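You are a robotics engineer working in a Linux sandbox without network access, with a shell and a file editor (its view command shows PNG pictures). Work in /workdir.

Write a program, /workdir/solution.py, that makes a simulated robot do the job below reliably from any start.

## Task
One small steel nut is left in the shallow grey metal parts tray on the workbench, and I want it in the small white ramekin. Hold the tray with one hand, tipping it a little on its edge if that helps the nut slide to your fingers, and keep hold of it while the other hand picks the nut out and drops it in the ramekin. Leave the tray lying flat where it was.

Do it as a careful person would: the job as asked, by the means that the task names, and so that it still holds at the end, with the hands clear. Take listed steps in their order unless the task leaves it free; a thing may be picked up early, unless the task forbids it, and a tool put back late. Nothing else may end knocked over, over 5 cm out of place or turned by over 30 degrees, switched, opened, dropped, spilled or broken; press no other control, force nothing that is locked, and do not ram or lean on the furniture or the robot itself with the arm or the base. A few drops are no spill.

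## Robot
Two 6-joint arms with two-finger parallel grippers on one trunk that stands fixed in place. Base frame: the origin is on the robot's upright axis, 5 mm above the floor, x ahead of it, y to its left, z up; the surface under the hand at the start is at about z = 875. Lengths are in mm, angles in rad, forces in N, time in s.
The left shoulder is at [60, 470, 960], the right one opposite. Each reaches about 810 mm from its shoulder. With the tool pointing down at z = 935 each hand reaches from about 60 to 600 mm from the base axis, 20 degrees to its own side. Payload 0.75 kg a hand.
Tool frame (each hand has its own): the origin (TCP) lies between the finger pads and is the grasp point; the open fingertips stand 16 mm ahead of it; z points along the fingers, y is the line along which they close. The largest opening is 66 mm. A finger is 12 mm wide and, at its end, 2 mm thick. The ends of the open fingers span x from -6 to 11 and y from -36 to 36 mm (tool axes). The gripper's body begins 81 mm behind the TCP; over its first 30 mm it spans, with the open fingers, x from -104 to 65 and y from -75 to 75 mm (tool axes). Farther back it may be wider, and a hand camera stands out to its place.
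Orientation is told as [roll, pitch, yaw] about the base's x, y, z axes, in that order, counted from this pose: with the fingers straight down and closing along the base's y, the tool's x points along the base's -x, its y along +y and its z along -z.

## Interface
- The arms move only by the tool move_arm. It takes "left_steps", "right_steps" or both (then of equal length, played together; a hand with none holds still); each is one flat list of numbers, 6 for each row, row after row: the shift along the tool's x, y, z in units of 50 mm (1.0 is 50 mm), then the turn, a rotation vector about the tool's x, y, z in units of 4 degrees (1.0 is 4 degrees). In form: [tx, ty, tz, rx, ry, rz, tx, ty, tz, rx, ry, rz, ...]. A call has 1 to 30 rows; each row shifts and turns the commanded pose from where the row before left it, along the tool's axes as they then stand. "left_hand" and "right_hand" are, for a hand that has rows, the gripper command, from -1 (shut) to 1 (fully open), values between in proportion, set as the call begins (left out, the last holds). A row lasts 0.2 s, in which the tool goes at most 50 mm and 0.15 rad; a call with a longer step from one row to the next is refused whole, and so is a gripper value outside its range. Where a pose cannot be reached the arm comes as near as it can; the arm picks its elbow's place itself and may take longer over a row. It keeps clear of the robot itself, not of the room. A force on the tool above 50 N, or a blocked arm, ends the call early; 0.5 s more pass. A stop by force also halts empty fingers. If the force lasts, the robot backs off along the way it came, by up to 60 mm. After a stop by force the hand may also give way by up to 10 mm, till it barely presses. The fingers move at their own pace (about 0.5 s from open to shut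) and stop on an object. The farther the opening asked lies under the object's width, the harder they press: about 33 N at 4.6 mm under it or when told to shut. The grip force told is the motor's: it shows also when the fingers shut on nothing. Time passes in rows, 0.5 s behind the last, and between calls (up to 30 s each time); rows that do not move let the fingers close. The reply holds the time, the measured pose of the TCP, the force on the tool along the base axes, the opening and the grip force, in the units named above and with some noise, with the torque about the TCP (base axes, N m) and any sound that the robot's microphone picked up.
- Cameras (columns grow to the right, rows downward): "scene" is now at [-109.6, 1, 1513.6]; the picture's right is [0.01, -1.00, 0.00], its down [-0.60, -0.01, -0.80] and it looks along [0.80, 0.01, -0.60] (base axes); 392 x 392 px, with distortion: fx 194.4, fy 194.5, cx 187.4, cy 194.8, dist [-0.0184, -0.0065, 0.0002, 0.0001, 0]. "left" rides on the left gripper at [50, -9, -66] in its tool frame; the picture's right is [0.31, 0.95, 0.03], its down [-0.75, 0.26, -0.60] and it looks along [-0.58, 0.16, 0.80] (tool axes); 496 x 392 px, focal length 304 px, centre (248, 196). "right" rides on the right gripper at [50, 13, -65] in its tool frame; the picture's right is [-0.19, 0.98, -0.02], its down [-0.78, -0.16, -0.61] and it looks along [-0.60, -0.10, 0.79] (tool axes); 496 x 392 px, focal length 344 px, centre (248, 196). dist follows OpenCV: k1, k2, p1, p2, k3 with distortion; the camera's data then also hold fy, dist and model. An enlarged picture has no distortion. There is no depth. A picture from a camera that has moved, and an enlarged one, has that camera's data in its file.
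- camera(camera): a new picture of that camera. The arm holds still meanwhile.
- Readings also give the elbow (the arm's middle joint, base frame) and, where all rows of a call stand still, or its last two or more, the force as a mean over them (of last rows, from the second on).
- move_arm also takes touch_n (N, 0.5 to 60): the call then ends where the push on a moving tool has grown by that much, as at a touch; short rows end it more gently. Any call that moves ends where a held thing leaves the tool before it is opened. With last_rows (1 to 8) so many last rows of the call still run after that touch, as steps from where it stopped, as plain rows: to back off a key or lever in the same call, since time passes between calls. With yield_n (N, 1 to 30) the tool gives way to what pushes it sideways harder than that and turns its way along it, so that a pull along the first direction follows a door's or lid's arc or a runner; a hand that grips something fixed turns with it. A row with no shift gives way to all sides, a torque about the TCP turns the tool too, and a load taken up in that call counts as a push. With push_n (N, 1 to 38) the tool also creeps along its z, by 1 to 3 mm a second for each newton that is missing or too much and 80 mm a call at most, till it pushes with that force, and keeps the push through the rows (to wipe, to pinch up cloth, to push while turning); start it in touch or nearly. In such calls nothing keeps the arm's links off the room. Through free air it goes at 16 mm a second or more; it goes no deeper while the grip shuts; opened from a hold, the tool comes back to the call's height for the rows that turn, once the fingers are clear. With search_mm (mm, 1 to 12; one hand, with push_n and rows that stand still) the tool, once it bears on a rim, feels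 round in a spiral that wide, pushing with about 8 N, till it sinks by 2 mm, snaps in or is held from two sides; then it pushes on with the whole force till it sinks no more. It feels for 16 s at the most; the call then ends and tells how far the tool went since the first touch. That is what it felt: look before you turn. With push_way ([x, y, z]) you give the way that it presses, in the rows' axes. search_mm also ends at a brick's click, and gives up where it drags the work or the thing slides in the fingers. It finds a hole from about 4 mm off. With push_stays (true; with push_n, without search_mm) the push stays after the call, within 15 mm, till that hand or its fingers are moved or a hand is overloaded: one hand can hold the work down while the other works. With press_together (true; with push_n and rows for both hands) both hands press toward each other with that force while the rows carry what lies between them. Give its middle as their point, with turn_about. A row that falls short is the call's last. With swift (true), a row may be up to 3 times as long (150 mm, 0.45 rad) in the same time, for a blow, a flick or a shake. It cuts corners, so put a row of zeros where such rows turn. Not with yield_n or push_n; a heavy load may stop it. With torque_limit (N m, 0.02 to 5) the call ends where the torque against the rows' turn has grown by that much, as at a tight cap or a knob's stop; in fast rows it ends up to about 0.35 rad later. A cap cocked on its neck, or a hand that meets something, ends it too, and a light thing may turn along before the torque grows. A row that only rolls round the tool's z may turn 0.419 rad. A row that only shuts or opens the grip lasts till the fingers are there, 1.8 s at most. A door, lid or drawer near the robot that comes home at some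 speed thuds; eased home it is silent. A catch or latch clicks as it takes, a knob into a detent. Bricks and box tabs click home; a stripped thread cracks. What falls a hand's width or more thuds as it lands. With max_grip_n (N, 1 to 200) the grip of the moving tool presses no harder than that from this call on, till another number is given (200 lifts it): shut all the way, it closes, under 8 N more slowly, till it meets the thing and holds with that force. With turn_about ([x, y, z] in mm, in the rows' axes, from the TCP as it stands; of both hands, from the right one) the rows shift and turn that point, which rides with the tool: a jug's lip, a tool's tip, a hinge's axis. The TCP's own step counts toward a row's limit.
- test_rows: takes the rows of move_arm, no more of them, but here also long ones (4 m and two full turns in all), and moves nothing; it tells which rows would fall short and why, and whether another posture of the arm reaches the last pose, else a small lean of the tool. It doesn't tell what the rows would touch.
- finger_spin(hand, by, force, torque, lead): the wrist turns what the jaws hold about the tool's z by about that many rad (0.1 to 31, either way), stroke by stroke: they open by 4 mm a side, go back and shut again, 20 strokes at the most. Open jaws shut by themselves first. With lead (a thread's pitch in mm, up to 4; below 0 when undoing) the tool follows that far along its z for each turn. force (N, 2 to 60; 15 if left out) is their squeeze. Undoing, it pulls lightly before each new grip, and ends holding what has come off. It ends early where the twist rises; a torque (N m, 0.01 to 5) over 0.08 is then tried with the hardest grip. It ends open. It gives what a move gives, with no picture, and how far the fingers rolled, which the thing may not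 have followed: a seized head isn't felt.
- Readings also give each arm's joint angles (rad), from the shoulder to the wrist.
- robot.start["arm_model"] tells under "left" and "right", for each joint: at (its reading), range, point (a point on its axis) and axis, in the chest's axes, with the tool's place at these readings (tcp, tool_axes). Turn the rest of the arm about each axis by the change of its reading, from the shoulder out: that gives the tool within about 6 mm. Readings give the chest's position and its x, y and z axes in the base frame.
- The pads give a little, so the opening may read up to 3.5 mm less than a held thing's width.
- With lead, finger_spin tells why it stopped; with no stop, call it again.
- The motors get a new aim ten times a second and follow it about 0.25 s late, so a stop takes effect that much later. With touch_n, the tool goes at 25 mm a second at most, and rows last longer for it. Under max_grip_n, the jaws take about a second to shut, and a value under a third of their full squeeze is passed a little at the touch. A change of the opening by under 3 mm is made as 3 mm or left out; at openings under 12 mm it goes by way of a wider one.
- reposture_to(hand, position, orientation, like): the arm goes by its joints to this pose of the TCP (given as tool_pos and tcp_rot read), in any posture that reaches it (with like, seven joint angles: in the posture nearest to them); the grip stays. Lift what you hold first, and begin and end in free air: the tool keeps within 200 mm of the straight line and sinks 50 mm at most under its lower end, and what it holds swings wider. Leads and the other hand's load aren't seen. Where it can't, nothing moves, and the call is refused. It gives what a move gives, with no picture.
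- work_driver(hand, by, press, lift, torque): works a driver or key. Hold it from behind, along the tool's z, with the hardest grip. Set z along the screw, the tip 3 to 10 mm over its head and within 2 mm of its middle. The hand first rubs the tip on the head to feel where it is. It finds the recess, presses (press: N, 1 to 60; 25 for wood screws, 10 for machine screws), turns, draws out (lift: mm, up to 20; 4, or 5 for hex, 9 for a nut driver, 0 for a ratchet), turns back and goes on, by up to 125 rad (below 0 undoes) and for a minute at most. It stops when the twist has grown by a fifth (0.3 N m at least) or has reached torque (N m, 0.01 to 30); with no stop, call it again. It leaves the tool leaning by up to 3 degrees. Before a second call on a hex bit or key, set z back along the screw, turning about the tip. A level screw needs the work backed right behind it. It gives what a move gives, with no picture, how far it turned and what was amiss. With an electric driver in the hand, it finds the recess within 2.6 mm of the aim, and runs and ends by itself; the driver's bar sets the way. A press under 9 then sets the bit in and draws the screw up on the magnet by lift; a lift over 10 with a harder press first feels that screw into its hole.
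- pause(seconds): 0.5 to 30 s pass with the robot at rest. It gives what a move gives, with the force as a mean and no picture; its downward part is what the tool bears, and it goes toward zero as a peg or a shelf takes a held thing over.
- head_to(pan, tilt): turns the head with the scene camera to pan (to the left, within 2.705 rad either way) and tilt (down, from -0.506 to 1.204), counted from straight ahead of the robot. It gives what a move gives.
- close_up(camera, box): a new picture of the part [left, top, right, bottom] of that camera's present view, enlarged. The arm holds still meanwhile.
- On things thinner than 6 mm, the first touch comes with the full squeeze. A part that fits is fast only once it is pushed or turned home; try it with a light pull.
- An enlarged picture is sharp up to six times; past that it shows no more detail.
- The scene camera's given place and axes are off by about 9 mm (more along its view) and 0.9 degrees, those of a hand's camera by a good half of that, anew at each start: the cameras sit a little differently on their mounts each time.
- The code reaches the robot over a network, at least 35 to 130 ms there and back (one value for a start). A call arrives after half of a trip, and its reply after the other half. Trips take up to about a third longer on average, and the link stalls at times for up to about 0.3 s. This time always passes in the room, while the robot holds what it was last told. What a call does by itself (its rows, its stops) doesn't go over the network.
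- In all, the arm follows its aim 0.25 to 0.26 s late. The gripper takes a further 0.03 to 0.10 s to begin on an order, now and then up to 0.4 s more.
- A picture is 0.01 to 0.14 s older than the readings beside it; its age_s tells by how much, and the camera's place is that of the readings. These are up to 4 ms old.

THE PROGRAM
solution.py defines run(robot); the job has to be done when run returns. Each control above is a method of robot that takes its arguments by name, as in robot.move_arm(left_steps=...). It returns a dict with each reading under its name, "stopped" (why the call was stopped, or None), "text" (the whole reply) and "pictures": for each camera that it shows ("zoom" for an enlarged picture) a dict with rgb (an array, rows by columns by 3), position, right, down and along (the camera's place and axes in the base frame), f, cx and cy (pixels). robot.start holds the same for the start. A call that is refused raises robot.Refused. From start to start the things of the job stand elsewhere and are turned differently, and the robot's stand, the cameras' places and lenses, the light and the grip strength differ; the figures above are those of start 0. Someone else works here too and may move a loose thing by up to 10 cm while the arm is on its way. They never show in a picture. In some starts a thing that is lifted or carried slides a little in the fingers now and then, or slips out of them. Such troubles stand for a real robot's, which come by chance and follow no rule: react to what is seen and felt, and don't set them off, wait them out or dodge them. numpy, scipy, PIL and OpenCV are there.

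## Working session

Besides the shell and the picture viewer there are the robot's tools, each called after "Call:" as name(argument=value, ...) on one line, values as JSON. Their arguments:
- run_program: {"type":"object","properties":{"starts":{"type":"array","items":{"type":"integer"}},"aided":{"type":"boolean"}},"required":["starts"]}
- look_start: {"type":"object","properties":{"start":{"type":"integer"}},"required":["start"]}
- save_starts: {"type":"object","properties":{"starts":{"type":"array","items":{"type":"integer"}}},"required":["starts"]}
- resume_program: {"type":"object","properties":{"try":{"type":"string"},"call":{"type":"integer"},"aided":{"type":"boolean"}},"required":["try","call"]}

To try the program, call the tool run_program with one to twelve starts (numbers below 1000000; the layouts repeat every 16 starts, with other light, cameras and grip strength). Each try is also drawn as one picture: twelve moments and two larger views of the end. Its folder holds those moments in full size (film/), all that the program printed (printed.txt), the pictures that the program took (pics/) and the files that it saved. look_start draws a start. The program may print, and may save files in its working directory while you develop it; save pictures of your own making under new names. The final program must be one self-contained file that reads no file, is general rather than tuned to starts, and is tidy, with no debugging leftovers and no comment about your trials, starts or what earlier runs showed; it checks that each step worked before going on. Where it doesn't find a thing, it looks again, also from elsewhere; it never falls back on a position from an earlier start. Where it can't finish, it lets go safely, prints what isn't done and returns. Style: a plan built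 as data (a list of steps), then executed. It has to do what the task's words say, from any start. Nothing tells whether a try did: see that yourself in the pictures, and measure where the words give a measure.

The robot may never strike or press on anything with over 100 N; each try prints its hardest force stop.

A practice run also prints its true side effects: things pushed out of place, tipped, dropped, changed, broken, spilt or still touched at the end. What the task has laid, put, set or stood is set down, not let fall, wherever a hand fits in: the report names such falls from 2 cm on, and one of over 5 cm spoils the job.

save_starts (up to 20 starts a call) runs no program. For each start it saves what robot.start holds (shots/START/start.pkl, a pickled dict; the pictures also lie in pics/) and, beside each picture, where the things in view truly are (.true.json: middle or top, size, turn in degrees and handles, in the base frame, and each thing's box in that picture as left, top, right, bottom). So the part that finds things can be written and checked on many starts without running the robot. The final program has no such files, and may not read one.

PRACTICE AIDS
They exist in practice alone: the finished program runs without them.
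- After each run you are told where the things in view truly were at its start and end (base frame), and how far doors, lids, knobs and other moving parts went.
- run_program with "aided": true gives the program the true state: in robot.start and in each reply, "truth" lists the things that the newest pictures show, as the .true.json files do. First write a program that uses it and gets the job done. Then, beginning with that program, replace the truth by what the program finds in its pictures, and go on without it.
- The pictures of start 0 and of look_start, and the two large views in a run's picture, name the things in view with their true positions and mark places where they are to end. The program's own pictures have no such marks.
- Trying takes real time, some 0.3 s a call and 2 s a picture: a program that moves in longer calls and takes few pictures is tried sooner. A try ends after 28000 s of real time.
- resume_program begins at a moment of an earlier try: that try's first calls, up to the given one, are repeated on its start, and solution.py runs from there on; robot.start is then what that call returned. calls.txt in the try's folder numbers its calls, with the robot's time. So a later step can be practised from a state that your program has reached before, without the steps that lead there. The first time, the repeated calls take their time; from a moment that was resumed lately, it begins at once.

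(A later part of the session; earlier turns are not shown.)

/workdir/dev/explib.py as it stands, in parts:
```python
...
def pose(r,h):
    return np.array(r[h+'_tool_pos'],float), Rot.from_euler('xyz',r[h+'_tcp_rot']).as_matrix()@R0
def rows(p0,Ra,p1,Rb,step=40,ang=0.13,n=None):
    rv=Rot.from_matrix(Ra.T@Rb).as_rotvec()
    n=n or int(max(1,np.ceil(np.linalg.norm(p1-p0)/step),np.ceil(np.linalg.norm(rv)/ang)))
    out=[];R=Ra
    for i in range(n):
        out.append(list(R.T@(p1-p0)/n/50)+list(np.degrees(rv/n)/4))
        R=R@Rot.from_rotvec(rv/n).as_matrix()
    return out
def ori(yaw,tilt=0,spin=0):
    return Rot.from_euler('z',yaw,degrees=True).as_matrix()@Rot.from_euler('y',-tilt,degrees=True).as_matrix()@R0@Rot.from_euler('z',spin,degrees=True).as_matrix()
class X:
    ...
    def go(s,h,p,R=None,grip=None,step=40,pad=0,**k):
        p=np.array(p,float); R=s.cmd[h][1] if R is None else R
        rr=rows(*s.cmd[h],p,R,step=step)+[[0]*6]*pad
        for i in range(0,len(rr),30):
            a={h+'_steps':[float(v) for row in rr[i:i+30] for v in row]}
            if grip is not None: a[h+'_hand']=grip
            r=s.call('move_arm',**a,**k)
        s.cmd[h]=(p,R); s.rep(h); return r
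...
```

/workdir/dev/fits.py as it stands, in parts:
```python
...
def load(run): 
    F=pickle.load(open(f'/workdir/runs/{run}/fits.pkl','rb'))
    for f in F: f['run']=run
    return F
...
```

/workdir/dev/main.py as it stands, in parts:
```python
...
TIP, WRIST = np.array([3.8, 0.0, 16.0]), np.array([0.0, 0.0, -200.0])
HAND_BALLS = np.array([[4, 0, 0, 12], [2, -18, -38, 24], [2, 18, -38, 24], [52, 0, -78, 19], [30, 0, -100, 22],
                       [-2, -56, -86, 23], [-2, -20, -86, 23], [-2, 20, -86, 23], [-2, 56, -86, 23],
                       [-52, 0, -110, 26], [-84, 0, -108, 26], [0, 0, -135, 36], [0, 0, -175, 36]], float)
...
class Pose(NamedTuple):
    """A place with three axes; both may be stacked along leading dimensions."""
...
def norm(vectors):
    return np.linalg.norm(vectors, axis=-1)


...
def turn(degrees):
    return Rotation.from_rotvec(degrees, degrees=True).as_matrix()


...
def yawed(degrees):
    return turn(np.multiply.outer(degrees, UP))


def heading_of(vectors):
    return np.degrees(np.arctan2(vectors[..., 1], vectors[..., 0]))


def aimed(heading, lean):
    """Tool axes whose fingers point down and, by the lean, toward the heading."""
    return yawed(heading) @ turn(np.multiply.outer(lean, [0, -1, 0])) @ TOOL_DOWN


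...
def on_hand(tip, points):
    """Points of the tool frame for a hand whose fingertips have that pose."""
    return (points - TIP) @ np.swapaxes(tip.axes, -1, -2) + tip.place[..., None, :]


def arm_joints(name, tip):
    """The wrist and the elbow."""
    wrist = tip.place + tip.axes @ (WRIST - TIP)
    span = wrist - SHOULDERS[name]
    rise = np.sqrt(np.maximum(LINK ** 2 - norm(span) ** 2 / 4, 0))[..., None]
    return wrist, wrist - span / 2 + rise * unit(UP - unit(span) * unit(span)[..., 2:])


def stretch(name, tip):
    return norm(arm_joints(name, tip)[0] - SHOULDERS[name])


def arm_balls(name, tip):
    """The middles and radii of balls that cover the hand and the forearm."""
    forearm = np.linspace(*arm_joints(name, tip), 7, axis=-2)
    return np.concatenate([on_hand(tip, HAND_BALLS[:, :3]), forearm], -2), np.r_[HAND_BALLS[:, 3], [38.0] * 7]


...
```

View /workdir/m.png

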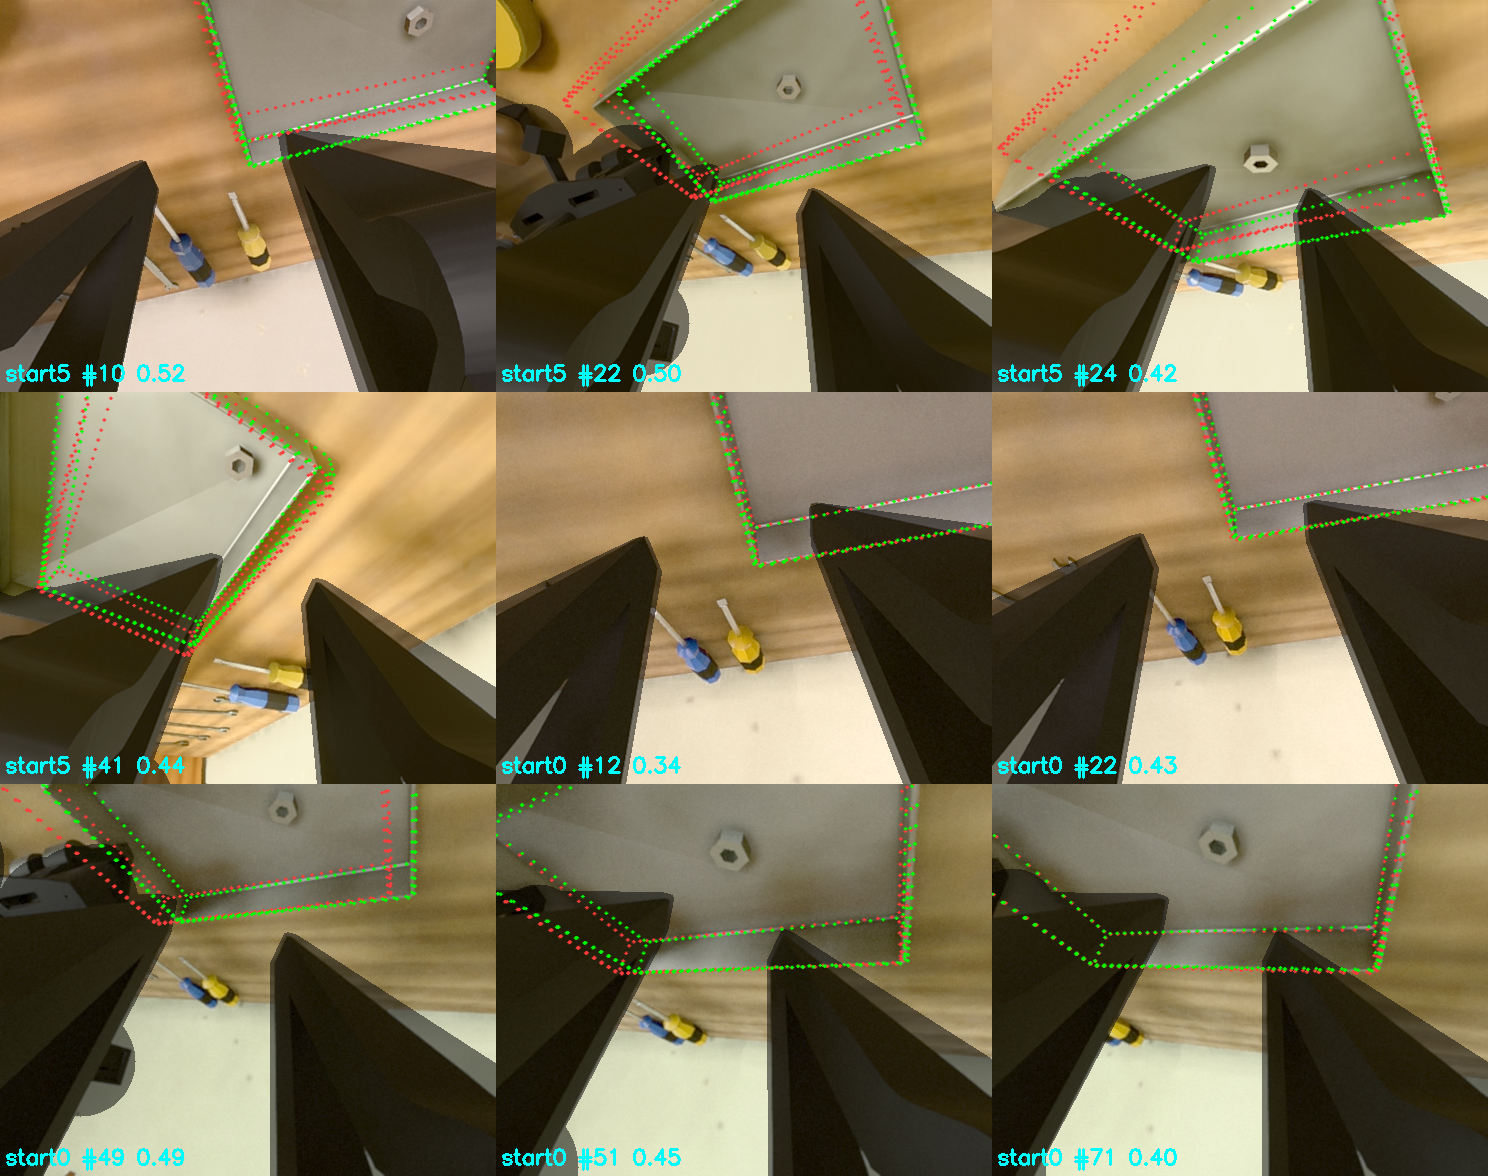

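```bash
cd /workdir && sed -n '/#68 left/,/SETBACK/p' runs/007_start0/log.txt | grep -v lambda | cut -c1-150; echo; grep -B7 "SETBACK.*\(did not get\|stopped\)" runs/007_start4/log.txt | grep -v lambda| cut -c1-150 | head -20;  sed -n '/STEP bring/,/STEP pick/p' runs/007_start4/log.txt | head -12 | cut -c1-150; tail -22 runs/007_start5/log.txt | grep -v lambda | cut -c1-150
```

```text
    #68 left to [491.9  80.9 995. ] err [-2.4 -3.2  3.3] F [-18.  16.  -8.] w 32.0 d 555
    #69 fit tray_model 0.46 [-4.6  0.6  2.4] [ 0.1 -1.  -0.7]
        True shift [-22.5  -7.3   6.3] twist [ 0.2 -3.1  0.9]
    #70 left to [511.2  65.1 951.7] err [ 1.2  1.4 -1. ] F [-18.  15.  -2.] w 32.0 d 556
    #71 fit tray_model 0.40 [-1.2  0.6 -0.2] [-0.4  0.3  0. ]
        True shift [-21.7  -8.4   6.7] twist [-0.2 -3.1  1.1]
    #72 nut [0.59, 0.08, 0.03, 0.2] [530.9  41.7 884.2]
    #73 left to [514.7  55.  923.1] err [ 4.1 -2.2  6.5] F [ 4. -3.  7.] w 32.0 d 556
    #74 left to [514.7  55.  923.1] err [-1.1 -2.1 -2.1] F [ 4. -5.  6.] w 32.0 d 553
    #75 nut [0.65, 0.07, 0.12, 0.09] [528.6  42.4 884.2]
    #76 left to [521.6  48.1 902.3] err [-3.6  2.3 -4.5] F [-20.  17.  -1.] w 32.0 d 555
    #77 nut [0.62, 0.11, 0.22, 0.07] [526.9  43.  884.2]
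    #78 left to [526.9  43.  880.7] err [2.2 0.3 6.2] F [-20.  17.   3.] w 32.0 d 561
    #79 nut [0.68, 0.14, 0.22, 0.07] [528.   43.4 884.2]
    #82 left to [500.1  66.2 949.1] err [  0.7  -1.6 -26.5] F [ 21. -16.  -2.] w 14.5 d 543
    #83 left to [500.1  66.2 949.1] err [-3.7  1.4 -5. ] F [ 4. -3. -8.] w 14.5 d 542
STEP drop the nut in the ramekin
    #84 left to [402.5  36.6 952.5] err [ 4.  -0.7  5.8] F [ 16. -17.  -0.] w 14.5 d 525
    #85 fit ramekin_model 0.52 [-10.   -0.4   0.5] [0. 0. 0.]
        True shift [-11.7  -8.    6. ] twist [-0.2 -3.1  1.1]
    #86 left to [407.8  29.6 932.3] err [-1.6  0.7 13.1] F [  9. -10.   4.] w 14.5 d 519
    #87 fit ramekin_model 0.40 [-1.4  0.7  0. ] [0. 0. 0.]
        True shift [-10.3  -8.7   6. ] twist [-0.2 -3.1  1.1]
    !! ['left hand out of reach, approached as far as the arm can: row 5 (row 5: the arm would meet the other arm; short by 9.0 mm and 0.0 rad)']
    #88 left to [416.9  17.5 897.5] err [-5.1  5.1 20.9] F [-14.  15.  -1.] w 14.5 d 519
    !! ['left hand out of reach, approached as far as the arm can: row 1 (row 1: the arm would meet the other arm; short by 7.0 mm and 0.0 rad)']
    #89 left to [416.9  17.5 897.5] err [-5.1  5.  20.8] F [-13.  16.  -2.] w 14.5 d 519
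    !! ['left hand out of reach, approached as far as the arm can: row 1 (row 1: the arm would meet the other arm; short by 8.0 mm and 0.0 rad)']
    #90 left to [416.9  17.5 897.5] err [-5.1  5.  20.8] F [-12.  17.  -1.] w 14.5 d 519
    !! ['left hand out of reach, approached as far as the arm can: row 1 (row 1: the arm would meet the other arm; short by 7.0 mm and 0.0 rad)']
    #91 left to [416.9  17.5 897.5] err [-5.1  5.  20.8] F [-13.  15.  -1.] w 14.5 d 519
    !! ['left hand out of reach, approached as far as the arm can: row 1 (row 1: the arm would meet the other arm; short by 7.0 mm and 0.0 rad)']
    #92 left to [416.9  17.5 897.5] err [-5.1  5.  20.9] F [-13.  16.  -0.] w 14.5 d 519
SETBACK could not drop the nut in the ramekin: the left hand did not get where it was sent

    #58 left to [452.3 -70.6 918.6] err [1.7 0.9 0.5] F [-16.  25.  -4.] w 32.0 d 570
    #59 nut [0.5, 0.1, 0.11, 0.08] [469.  -87.  878.8]
    #60 left to [464.8 -80.2 897.1] err [-1.8 -3.6  7.1] F [-19.  27.   0.] w 32.0 d 584
    #61 left to [464.8 -80.2 897.1] err [-1.1 -4.4  6.8] F [-18.  24.   4.] w 32.0 d 584
    #62 left to [464.8 -80.2 897.1] err [-0.9 -4.5  6.7] F [  5. -12.  14.] w 32.4 d 584
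    #63 left to [464.8 -80.2 897.1] err [-0.9 -4.4  6.6] F [ 1. -6. 15.] w 32.4 d 584
    #64 left to [464.8 -80.2 897.1] err [-1.  -4.3  6.6] F [ 13. -27.  19.] w 32.4 d 584
SETBACK could not pick the nut up: the left hand did not get where it was sent
--
    #104 nut [0.39, 0.19, 0.13, 0.06] [472.1 -78.6 878.8]
    #105 left to [462.6 -63.8 919. ] err [ 6.   1.6 16.4] F [-13.  27.   8.] w 32.0 d 549
    #106 left to [462.6 -63.8 919. ] err [ 8.   1.7 17. ] F [-14.  32.  15.] w 32.0 d 551
    #107 left to [462.6 -63.8 919. ] err [ 6.8  2.1 16.5] F [-3. 19. 24.] w 32.0 d 551
    #108 left to [462.6 -63.8 919. ] err [ 5.9  1.4 16. ] F [-2. 22. 30.] w 32.0 d 551
    !! ['stopped in row 2 (left hand): the force on the tool passed its limit at 50 N (the readings are from after the stop) (hand on the other arm); 
    #109 left to [462.6 -63.8 919. ] err [ 6.7  1.7 16.5] F [-1.  3. -0.] w 32.0 d 551
SETBACK could not pick the nut up: stopped in row 2 (left hand): the force on the tool passed its limit at 50 N (the readings are from after the stop)
--
    #161 left to [451.6 -68.4 917.7] err [ 0.4  2.6 -1. ] F [-15.  24.  -1.] w 32.0 d 569
    #162 nut [0.48, 0.12, 0.2, 0.1] [473.9 -91.3 878.8]
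STEP bring the nut within reach
    #17 fit tray_model 0.50 [-0.2  0.5  0. ] [ 0.   0.  -0.2]
    #18 right to [ 379.  -155.7  886.2] err [4.1 0.6 0.1] F [14.  8.  7.] w 2.7 d 416
    #19 fit tray_model 0.47 [ 1.9 -2.3  0. ] [ 0.  0. -2.]
STEP see that the ramekin is still there
    #21 fit tray_model 0.17 [ -5.3 -13.8   0. ] [0.  0.  8.1]
    #22 fit tray_model 0.29 [-21.   8.   0.] [ 0.   0.  -5.9]
    #26 fit tray_model 0.18 [ 9.3 -5.2  0. ] [0.  0.  8.4]
    #27 fit tray_model 0.30 [-14.2  -4.7   0. ] [ 0.   0.  -5.6]
    #31 fit tray_model 0.29 [-18.7   1.7   0. ] [ 0.   0.  -5.9]
    #32 fit tray_model 0.46 [8.  0.1 0. ] [0.  0.  6.8]
    #33 fit ramekin_model 0.72 [-1.2 -0.4  0. ] [0. 0. 0.]
    #104 left to [390.1 209.4 958. ] err [  0.2   0.3 -17.3] F [ 0. -1. -8.] w 21.7 d 412
    #105 left to [390.1 209.4 958. ] err [-1.3 -0.1  3.4] F [ 9. -6. -1.] w 21.7 d 412
    #106 nut [0.42, 0.3, 0.11, 0.25] [415.  194.  880.6]
STEP take the picking hand away
    #107 left to [ 372.9  221.6 1015.6] err [-1.  -0.1 -3.2] F [ 2.  1. -9.] w 21.7 d 423
    #108 left to [ 302.5  276.8 1340. ] err [-8.5 10.   8.6] F [ -2.   2. -11.] w 21.7 d 531
    #109 left to [ 237.8  216.1 1340. ] err [0.4 3.3 3.2] F [-1.  5. -8.] w 21.7 d 530
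STEP put the tray where it was
    #110 fit tray_model 0.57 [-2.1  1.9  0. ] [0.  0.  0.2]
    #111 right to [477.1 -99.2 886.8] err [-2.3  5.5 -0.2] F [11. 19. 10.] w 2.2 d 537
    #112 fit tray_model 0.58 [-2.5 -0.7  0. ] [0.  0.  1.5]
    #113 right to [476.9 -98.6 886.6] err [ 0.5  0.7 -0.1] F [12. 17. 10.] w 2.2 d 535
    #114 fit tray_model 0.60 [-0.1 -0.1  0. ] [0.  0.  0.1]
STEP let go of the tray
    #115 right to [477.4 -97.9 892.5] err [ 0.5 -7.5 -7.7] F [-11. -11.  -3.] w 21.4 d 535
    #117 right to [ 431.7 -104.  1015.6] err [  0.4  -2.3 -18.7] F [ -1.  -3. -10.] w 21.4 d 551
    #118 right to [ 281.7 -253.3 1340. ] err [-8.  -9.   5.5] F [  0.   0. -11.] w 21.4 d 512
    #119 right to [ 237.8 -216.1 1340. ] err [-2.6 -7.4  5.7] F [ -2.  -6. -16.] w 21.4 d 516
STEP see that the tray lies where it was
    #121 fit tray_model 0.70 [ 9.6 -2.6  0. ] [ 0.   0.  -0.9]
    #122 fit ramekin_model 0.69 [-1.3 -0.6  0. ] [0. 0. 0.]
```

```bash
cd /workdir/dev && grep STANCE ../runs/007_start[04]/log.txt | cut -c13-170; python fits.py 0.8 007_start4:19,21,32,104n 007_start5:17,106n 007_start0:85,87
```

```text
start0/log.txt:  STANCE right [  1.8 -98.   13. ] -7/22 slide [-32.4  49.    0. ] pick -46/30 drop -55/19 tray [567.6 -76.1 880.2] ram [414.   23.6 880.2]
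start0/log.txt:  STANCE right [ -1.5 -98.   13. ] -7/20 slide [-32.   49.2   0. ] pick -47/30 drop -51/20 tray [567.4 -76.1 880.2] ram [414.   23.6 880.2]
start0/log.txt:  STANCE right [  10.  -101.4   16.7] -7/20 slide [ 3.7 42.1  0. ] pick -39/30 drop -53/23 tray [530.5 -29.2 880.2] ram [410.5  26.1 880.2]
start4/log.txt:  STANCE right [-68. -63.  13.] 84/20 slide [-160.6   63.9    0. ] pick -52/30 drop -48/22 tray [ 613.9 -163.6  874.8] ram [515.8  52.  874.8]
start4/log.txt:  STANCE right [-65.1 -63.   11.3] 83/20 slide [0. 0. 0.] pick -59/26 drop -43/20 tray [ 456.  -101.3  874.8] ram [513.4  51.8 874.8]
start4/log.txt:  STANCE right [-65.3 -63.5  11.4] 85/20 slide [0. 0. 0.] pick -61/22 drop -41/20 tray [450.4 -95.1 874.8] ram [513.5  51.8 874.8]
start4/log.txt:  STANCE right [-65.4 -63.6  11.1] 84/20 slide [ 0. -0.  0.] pick -57/25 drop -43/20 tray [451.4 -96.5 874.8] ram [513.5  51.8 874.8]
start4/log.txt:  STANCE right [-64.6 -63.5  10.7] 81/20 slide [-0.  0.  0.] pick -64/22 drop -43/20 tray [ 459.  -108.1  874.8] ram [513.4  51.8 874.8]
start4/log.txt:  STANCE right [-64.9 -63.3  10.7] 81/20 slide [ 0. -0.  0.] pick -63/23 drop -42/20 tray [ 459.3 -108.4  874.8] ram [513.4  51.8 874.8]
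start4/log.txt:  STANCE right [-64.6 -63.5  10.7] 81/20 slide [-0.   0.1  0. ] pick -60/30 drop -43/20 tray [ 459.4 -108.6  874.8] ram [513.4  51.8 874.8]
start4/log.txt:  STANCE right [-65.2 -63.6  10.8] 82/20 slide [-0.   0.1  0. ] pick -57/28 drop -44/20 tray [ 457.  -104.7  874.8] ram [513.4  51.8 874.8]
```

View /workdir/m.png

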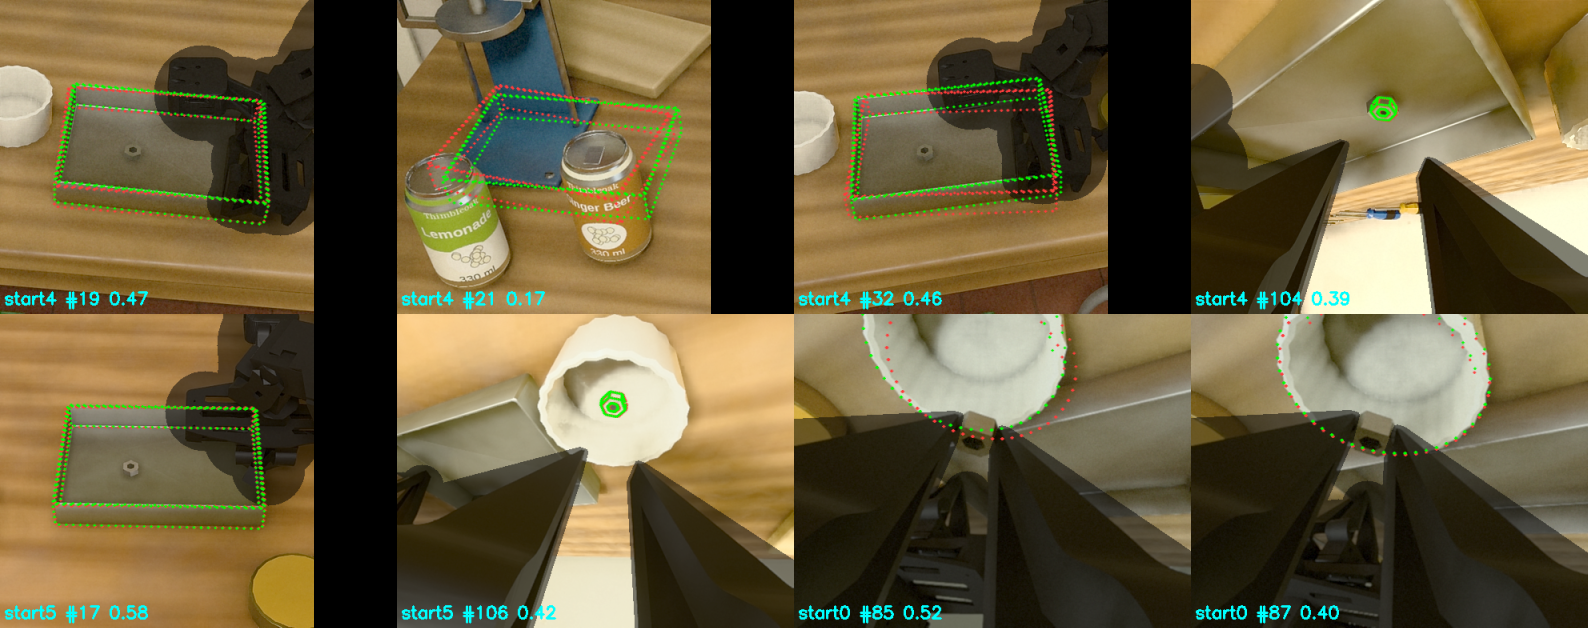

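```bash
cd /workdir && cat > dev/exp7.py <<'EOF'
def run(robot):
    x=X(robot); x.rep=lambda *a,**k:None
    out=[]; rng=np.random.default_rng(0)
    try:
        for az in (0,90):
            x.go('left',[380,230,1130],ori(-45,25),grip=-0.5)
            x.go('right',[430,-40,1050],ori(az,22),grip=-1,pad=3)
            for k in range(130):
                pl,Rl=x.cmd['left']; pr,Rr=x.cmd['right']
                R=ori(rng.uniform(-100,0),rng.uniform(8,35)); a=np.radians(rng.uniform(70,170)); d=np.array([np.cos(a),np.sin(a),0]); z=[0,0,rng.uniform(-15,70)]
                p1=pr+260*d+z; p2=pr+20*d+z
                r1=rows(pl,Rl,p1,R,n=3); r2=rows(p1,R,p2,R,n=24)
                r=robot.test_rows(left_steps=[float(v) for row in r1+r2 for v in row])
                out.append((pr,Rr,p1,p2,R,r['text'],pose(x.last,'left'),x.cmd['left'],pose(x.last,'right')))
    finally: pickle.dump(out,open('out.pkl','wb'))
EOF
cat dev/explib.py dev/exp7.py > solution.py
```

```text
(no output)
```

Call:
run_program(starts=[0], aided=true)

```text
start 0: the program ran to its end; ended at 47 s after 264 calls; force stops 0; side effects: none; picture: runs/008_start0/film.png
truly, at the start (base frame, mm): bolt tray middle [574.0, -62.0, 890.0], turned -97.0 degrees; steel nut middle [578.0, -32.0, 882.0], turned -97.0 degrees; ramekin middle [421.0, 35.0, 896.0], turned 176.0 degrees; tin of beeswax middle [396.0, -154.0, 885.0], turned -92.0 degrees; boot brush middle [393.0, -283.0, 895.0], turned -87.0 degrees; empty ginger beer can middle [419.0, 344.0, 932.0], turned -141.0 degrees; rubber boot middle [361.0, -525.0, 1061.0], turned -112.0 degrees; empty lemonade can middle [414.0, 441.0, 932.0], turned -72.0 degrees
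truly, at the end (base frame, mm): bolt tray middle [574.0, -62.0, 890.0], turned -97.0 degrees; steel nut middle [578.0, -32.0, 882.0], turned -97.0 degrees; ramekin middle [421.0, 35.0, 896.0], turned 176.0 degrees; tin of beeswax middle [396.0, -154.0, 885.0], turned -92.0 degrees; empty ginger beer can middle [419.0, 344.0, 932.0], turned -141.0 degrees; empty lemonade can middle [414.0, 441.0, 932.0], turned -72.0 degrees; boot brush middle [393.0, -283.0, 895.0], turned -87.0 degrees; can crusher ram middle [639.0, 435.0, 1052.0], slid to -0.0 (shut 0.0, open 122.0); empty tonic can middle [483.0, 505.0, 932.0], turned -85.0 degrees; can crusher lever middle [680.0, 395.0, 1238.0], turned to -0.0 degrees (shut 0.0, open 115.0); eight millimetre spanner middle [696.0, -335.0, 877.0], turned -105.0 degrees; screwdriver middle [763.0, -220.0, 888.0], turned -96.0 degrees
truly, parts that move: can crusher ram slides from 0 (shut) to 122 (open) mm: -0 at the start, -0 to -0 on the way, -0 at the end; can crusher lever turns from 0 (shut) to 115 (open) degrees: -0 at the start, -0 to -0 on the way, -0 at the end
```

```bash
cd /workdir && python -c "
import pickle
o=pickle.load(open('runs/008_start0/out.pkl','rb'))
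print(len(o))
for a in o[:4]+o[140:142]: print(a[5][:420]); print()
print(o[0][6][0]-o[0][7][0],o[0][8][0]-o[0][0])
"
```

```text
260
left hand would fall short: row 23, 24, 25, 26, 27 (row 23: the arm is stretched; short by 4.0 mm and 0.0 rad; no clear posture reaches the last pose from here; it does with the tool turned by [-0.506, -0.087, -0.105] rad about the base axes)

left hand would fall short: row 23, 24, 25, 26, 27 (row 23: the arm would meet the other arm; short by 9.0 mm and 0.0 rad; no clear posture reaches the last pose from here; it does with the tool turned by [-0.419, -0.262, -0.192] rad about the base axes)

left hand would fall short: row 19, 20, 21, 22, 23, 24, 25, 26, 27 (row 19: the arm would meet the other arm; short by 10.0 mm and 0.0 rad; no clear posture reaches the last pose from here; it does with the tool turned by [-0.157, 0.157, -0.14] rad about the base axes)

left hand would fall short: row 17, 18, 19, 20, 21, 22, 23, 24, 25, 26, 27 (row 17: the arm would meet the other arm; short by 6.0 mm and 0.0 rad; no clear posture reaches the last pose from here)

every row is in reach

left hand would fall short: row 22, 23, 24, 25, 26, 27 (row 22: the arm would meet the other arm; short by 4.0 mm and 0.0 rad; no clear posture reaches the last pose from here; it does with the tool turned by [-0.349, -0.384, 0.07] rad about the base axes)

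[ 2.5 -1.3 -6.2] [-0.1 -1.5  1.9]
```

```bash
cd /workdir/dev && cat > t7.py <<'EOF'
import pickle,re,main,collections
from main import *
np.set_printoptions(suppress=True,precision=0,linewidth=200)
o=pickle.load(open('../runs/008_start0/out.pkl','rb')); C=[]
for pr,Rr,p1,p2,R,t,*_ in o:
    m=re.search(r'\(row (\d+): the arm would meet the other arm; short by ([\d.]+)',t)
    if m and int(m[1])>4:
        s=(int(m[1])-3)*10-float(m[2]); p=p1+(p2-p1)*s/240
        C.append((Pose(p+R@TIP,R),Pose(pr+Rr@TIP,Rr)))
A=Pose(*map(np.array,zip(*[c[0] for c in C]))); B=Pose(*map(np.array,zip(*[c[1] for c in C])))
def gaps(H):
    return norm(on_hand(A,H[:,:3])[:,:,None]-on_hand(B,H[:,:3])[:,None])-H[:,3,None]-H[:,3]
def rep(H):
    g=gaps(H); m=g.min((1,2)); k=g.reshape(len(g),-1).argmin(1); print(len(m),np.percentile(m,[0,10,50,90,100]))
    for kk,n in collections.Counter(k).most_common(8): print('  ',divmod(int(kk),len(H)),n,np.percentile(m[k==kk],[0,50,100]))
rep(HAND_BALLS)
H=np.array([[4, 0, 0, 12], [2, -18, -38, 24], [2, 18, -38, 24], [52, 0, -78, 19], [30, 0, -100, 22],
 [-2, -56, -86, 26], [-2, 0, -86, 26], [-2, 56, -86, 26], [-48, 0, -108, 30], [-84, -12, -102, 30], [-84, 12, -102, 30], [0, 0, -135, 40], [0, 0, -180, 40]], float)
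rep(H)
from scipy.optimize import least_squares
def mk(p):
    G=H.copy(); G[[5,7]]+=p[:4]*np.array([[1,-1,1,1],[1,1,1,1]]); G[[9,10]]+=p[4:8]*np.array([[1,-1,1,1],[1,1,1,1]]); return G
f=least_squares(lambda p:np.r_[gaps(mk(p)).min((1,2))-p[8],0.3*p[:8]],np.zeros(9)); print(f.x,mk(f.x)[[7,10]]); rep(mk(f.x))
EOF
python t7.py
```

```text
148 [-46. -34.  -7.   7.  42.]
   (10, 12) 42 [-5.  3. 42.]
   (10, 9) 27 [-46. -31. -11.]
   (1, 8) 22 [-34. -13.   3.]
   (10, 11) 15 [-9.  3. 10.]
   (9, 10) 11 [-34. -16.  -1.]
   (2, 8) 9 [-35. -20.  -2.]
   (6, 8) 6 [-35. -31. -23.]
   (5, 4) 4 [-35. -31.  -4.]
148 [-54. -44. -18.  -7.  24.]
   (10, 12) 25 [-19. -13.  24.]
   (9, 12) 20 [-40. -14.  -7.]
   (1, 7) 17 [-37. -17.  -6.]
   (10, 8) 17 [-54. -44. -23.]
   (9, 11) 16 [-23. -15.  -7.]
   (10, 11) 11 [-23. -10.  -4.]
   (8, 10) 9 [-53. -37. -23.]
   (9, 8) 8 [-52. -50. -43.]
[-22.  22.   9.  -8. -21.  12.  -6.  -8. -22.] [[ -24.   78.  -77.   18.]
 [-105.   24. -108.   22.]]
148 [-41. -30. -24. -14.   8.]
   (9, 12) 27 [-36. -25.  -5.]
   (10, 12) 25 [-29. -20.   8.]
   (5, 11) 17 [-31. -24. -16.]
   (9, 11) 14 [-37. -25. -19.]
   (10, 11) 12 [-30. -24. -14.]
   (11, 10) 10 [-41. -24. -21.]
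   (9, 8) 7 [-32. -29. -22.]
   (2, 7) 6 [-24. -21. -14.]
```

```bash
cd /workdir/dev && cat >> t7.py <<'EOF'
print('----')
g=gaps(HAND_BALLS).min((1,2))
for k in np.argsort(-g)[:8]:
    a,b=C[k]; print(round(g[k]),a.place-b.place,heading_of(-a.axes[:,0]).round(),np.degrees(np.arcsin(-a.axes[2,0])).round(),heading_of(-b.axes[:,0]).round(),'wrists',norm(arm_joints('left',a)[0]-arm_joints('right',b)[0]).round(),'stretch',stretch('left',a).round())
a=Pose(np.array([411.8+10.3,22.6+8.7,918.4-6-5]),aimed(-53,23)@turn([0.2,3.1,-1.1])); b=Pose(np.array([530.5+3.7,-29.2+42.1,880.2])+yawed(-7)@[10,-101.4,16.7]-[-.5,-13.7,9.4],aimed(-7,20)@turn([0,-1.7,2.4]))
m,r=arm_balls('left',a); n,_=arm_balls('right',b); G=norm(m[:,None]-n)-r[:,None]-r; print(a.place-b.place,G.min(),np.unravel_index(G.argmin(),G.shape))
EOF
python t7.py | sed -n '/----/,$p'; sed -n '/#61 /,/#67/p' ../runs/007_start0/log.txt | cut -c1-150
```

```text
----
42 [-214.   45.   33.] -48.0 10.0 -0.0 wrists 181.0 stretch 560.0
30 [-177.   40.   33.] -66.0 20.0 -0.0 wrists 168.0 stretch 539.0
29 [-174.   47.    2.] -64.0 17.0 -0.0 wrists 159.0 stretch 527.0
25 [-165.   45.   -1.] -96.0 13.0 -0.0 wrists 123.0 stretch 549.0
22 [-160.   61.    4.] -74.0 15.0 -0.0 wrists 146.0 stretch 532.0
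16 [-148.   34.   46.] -83.0 24.0 -0.0 wrists 149.0 stretch 550.0
14 [-171.   30.   68.] -38.0 18.0 -0.0 wrists 176.0 stretch 581.0
11 [-160.   64.   54.] -68.0 13.0 -0.0 wrists 158.0 stretch 563.0
[-110.  107.   20.] 8.88076264292134 (np.int64(10), np.int64(12))
    #61 fit tray_model 0.51 [0.5 0.1 0. ] [0.  0.  0.3]
    #62 right to [528.5 -88.9 897. ] err [ 0.6 -0.  -0.2] F [-21. -23.  -0.] w 2.3 d 578
    #63 fit tray_model 0.50 [ 0.2 -0.5  0. ] [0.  0.  0.6]
STEP see that the ramekin is still there
    #65 fit tray_model 0.37 [-5.1  4.4  0. ] [ 0.  0. -7.]
    #66 fit tray_model 0.49 [15.   4.3  0. ] [0.  0.  7.4]
    #67 fit ramekin_model 0.70 [0.9 1.9 0. ] [0. 0. 0.]
```

```bash
cd /workdir/dev && cat >> t7.py <<'EOF'
print('====')
def balls(n,T,P):
    w,e=arm_joints(n,T); return np.concatenate([on_hand(T,P),np.linspace(w,w+(e-w)*0.5,6,axis=-2)],-2)
for name,P,grp in (('axis',np.array([[0,0,z] for z in (0,-20,-40,-60,-80,-100,-120,-140,-160,-180)],float),None),
   ('axis+',np.array([[0,0,z] for z in (0,-40,-80,-120,-150,-180)]+[[0,56,-86],[0,-56,-86],[-84,0,-108],[-40,0,-108],[52,0,-78],[-40,0,-160],[40,0,-160]],float),None)):
    D=norm(balls('left',A,P)[:,:,None]-balls('right',B,P)[:,None]); best=None; rng=np.random.default_rng(0)
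    for k in range(30):
        r0=rng.uniform(10,70,D.shape[1]); f=least_squares(lambda r:(D-r[:,None]-r).min((1,2)),r0)
        if best is None or f.cost<best.cost: best=f
    g=(D-best.x[:,None]-best.x); k=g.reshape(len(g),-1).argmin(1)
    print(name,best.x,np.percentile(best.fun,[0,10,50,90,100]),[(divmod(int(a),D.shape[1]),n) for a,n in collections.Counter(k).most_common(10)])
EOF
python t7.py | sed -n '/====/,$p'
```

```text
====
axis [14. 19. 30.  6. 48. 46. 53. 50. 50. 53. 57. 21. 97. 15. 36. 34.] [-38. -26.   1.  22.  42.] [((4, 4), 46), ((6, 12), 34), ((4, 6), 31), ((6, 10), 10), ((4, 12), 10), ((10, 12), 4), ((10, 10), 4), ((6, 6), 4), ((2, 6), 1), ((0, 4), 1)]
axis+ [13. 12. 12. 15. 44. 40.  4. 17. 17. -5. 10.  8.  9. 36. 36. 46. 67. 39. 62.] [-17.  -6.  -0.   6.  12.] [((8, 4), 49), ((7, 4), 29), ((8, 8), 16), ((8, 5), 15), ((8, 13), 12), ((8, 16), 10), ((4, 4), 4), ((4, 8), 4), ((8, 9), 3), ((8, 12), 1)]
```

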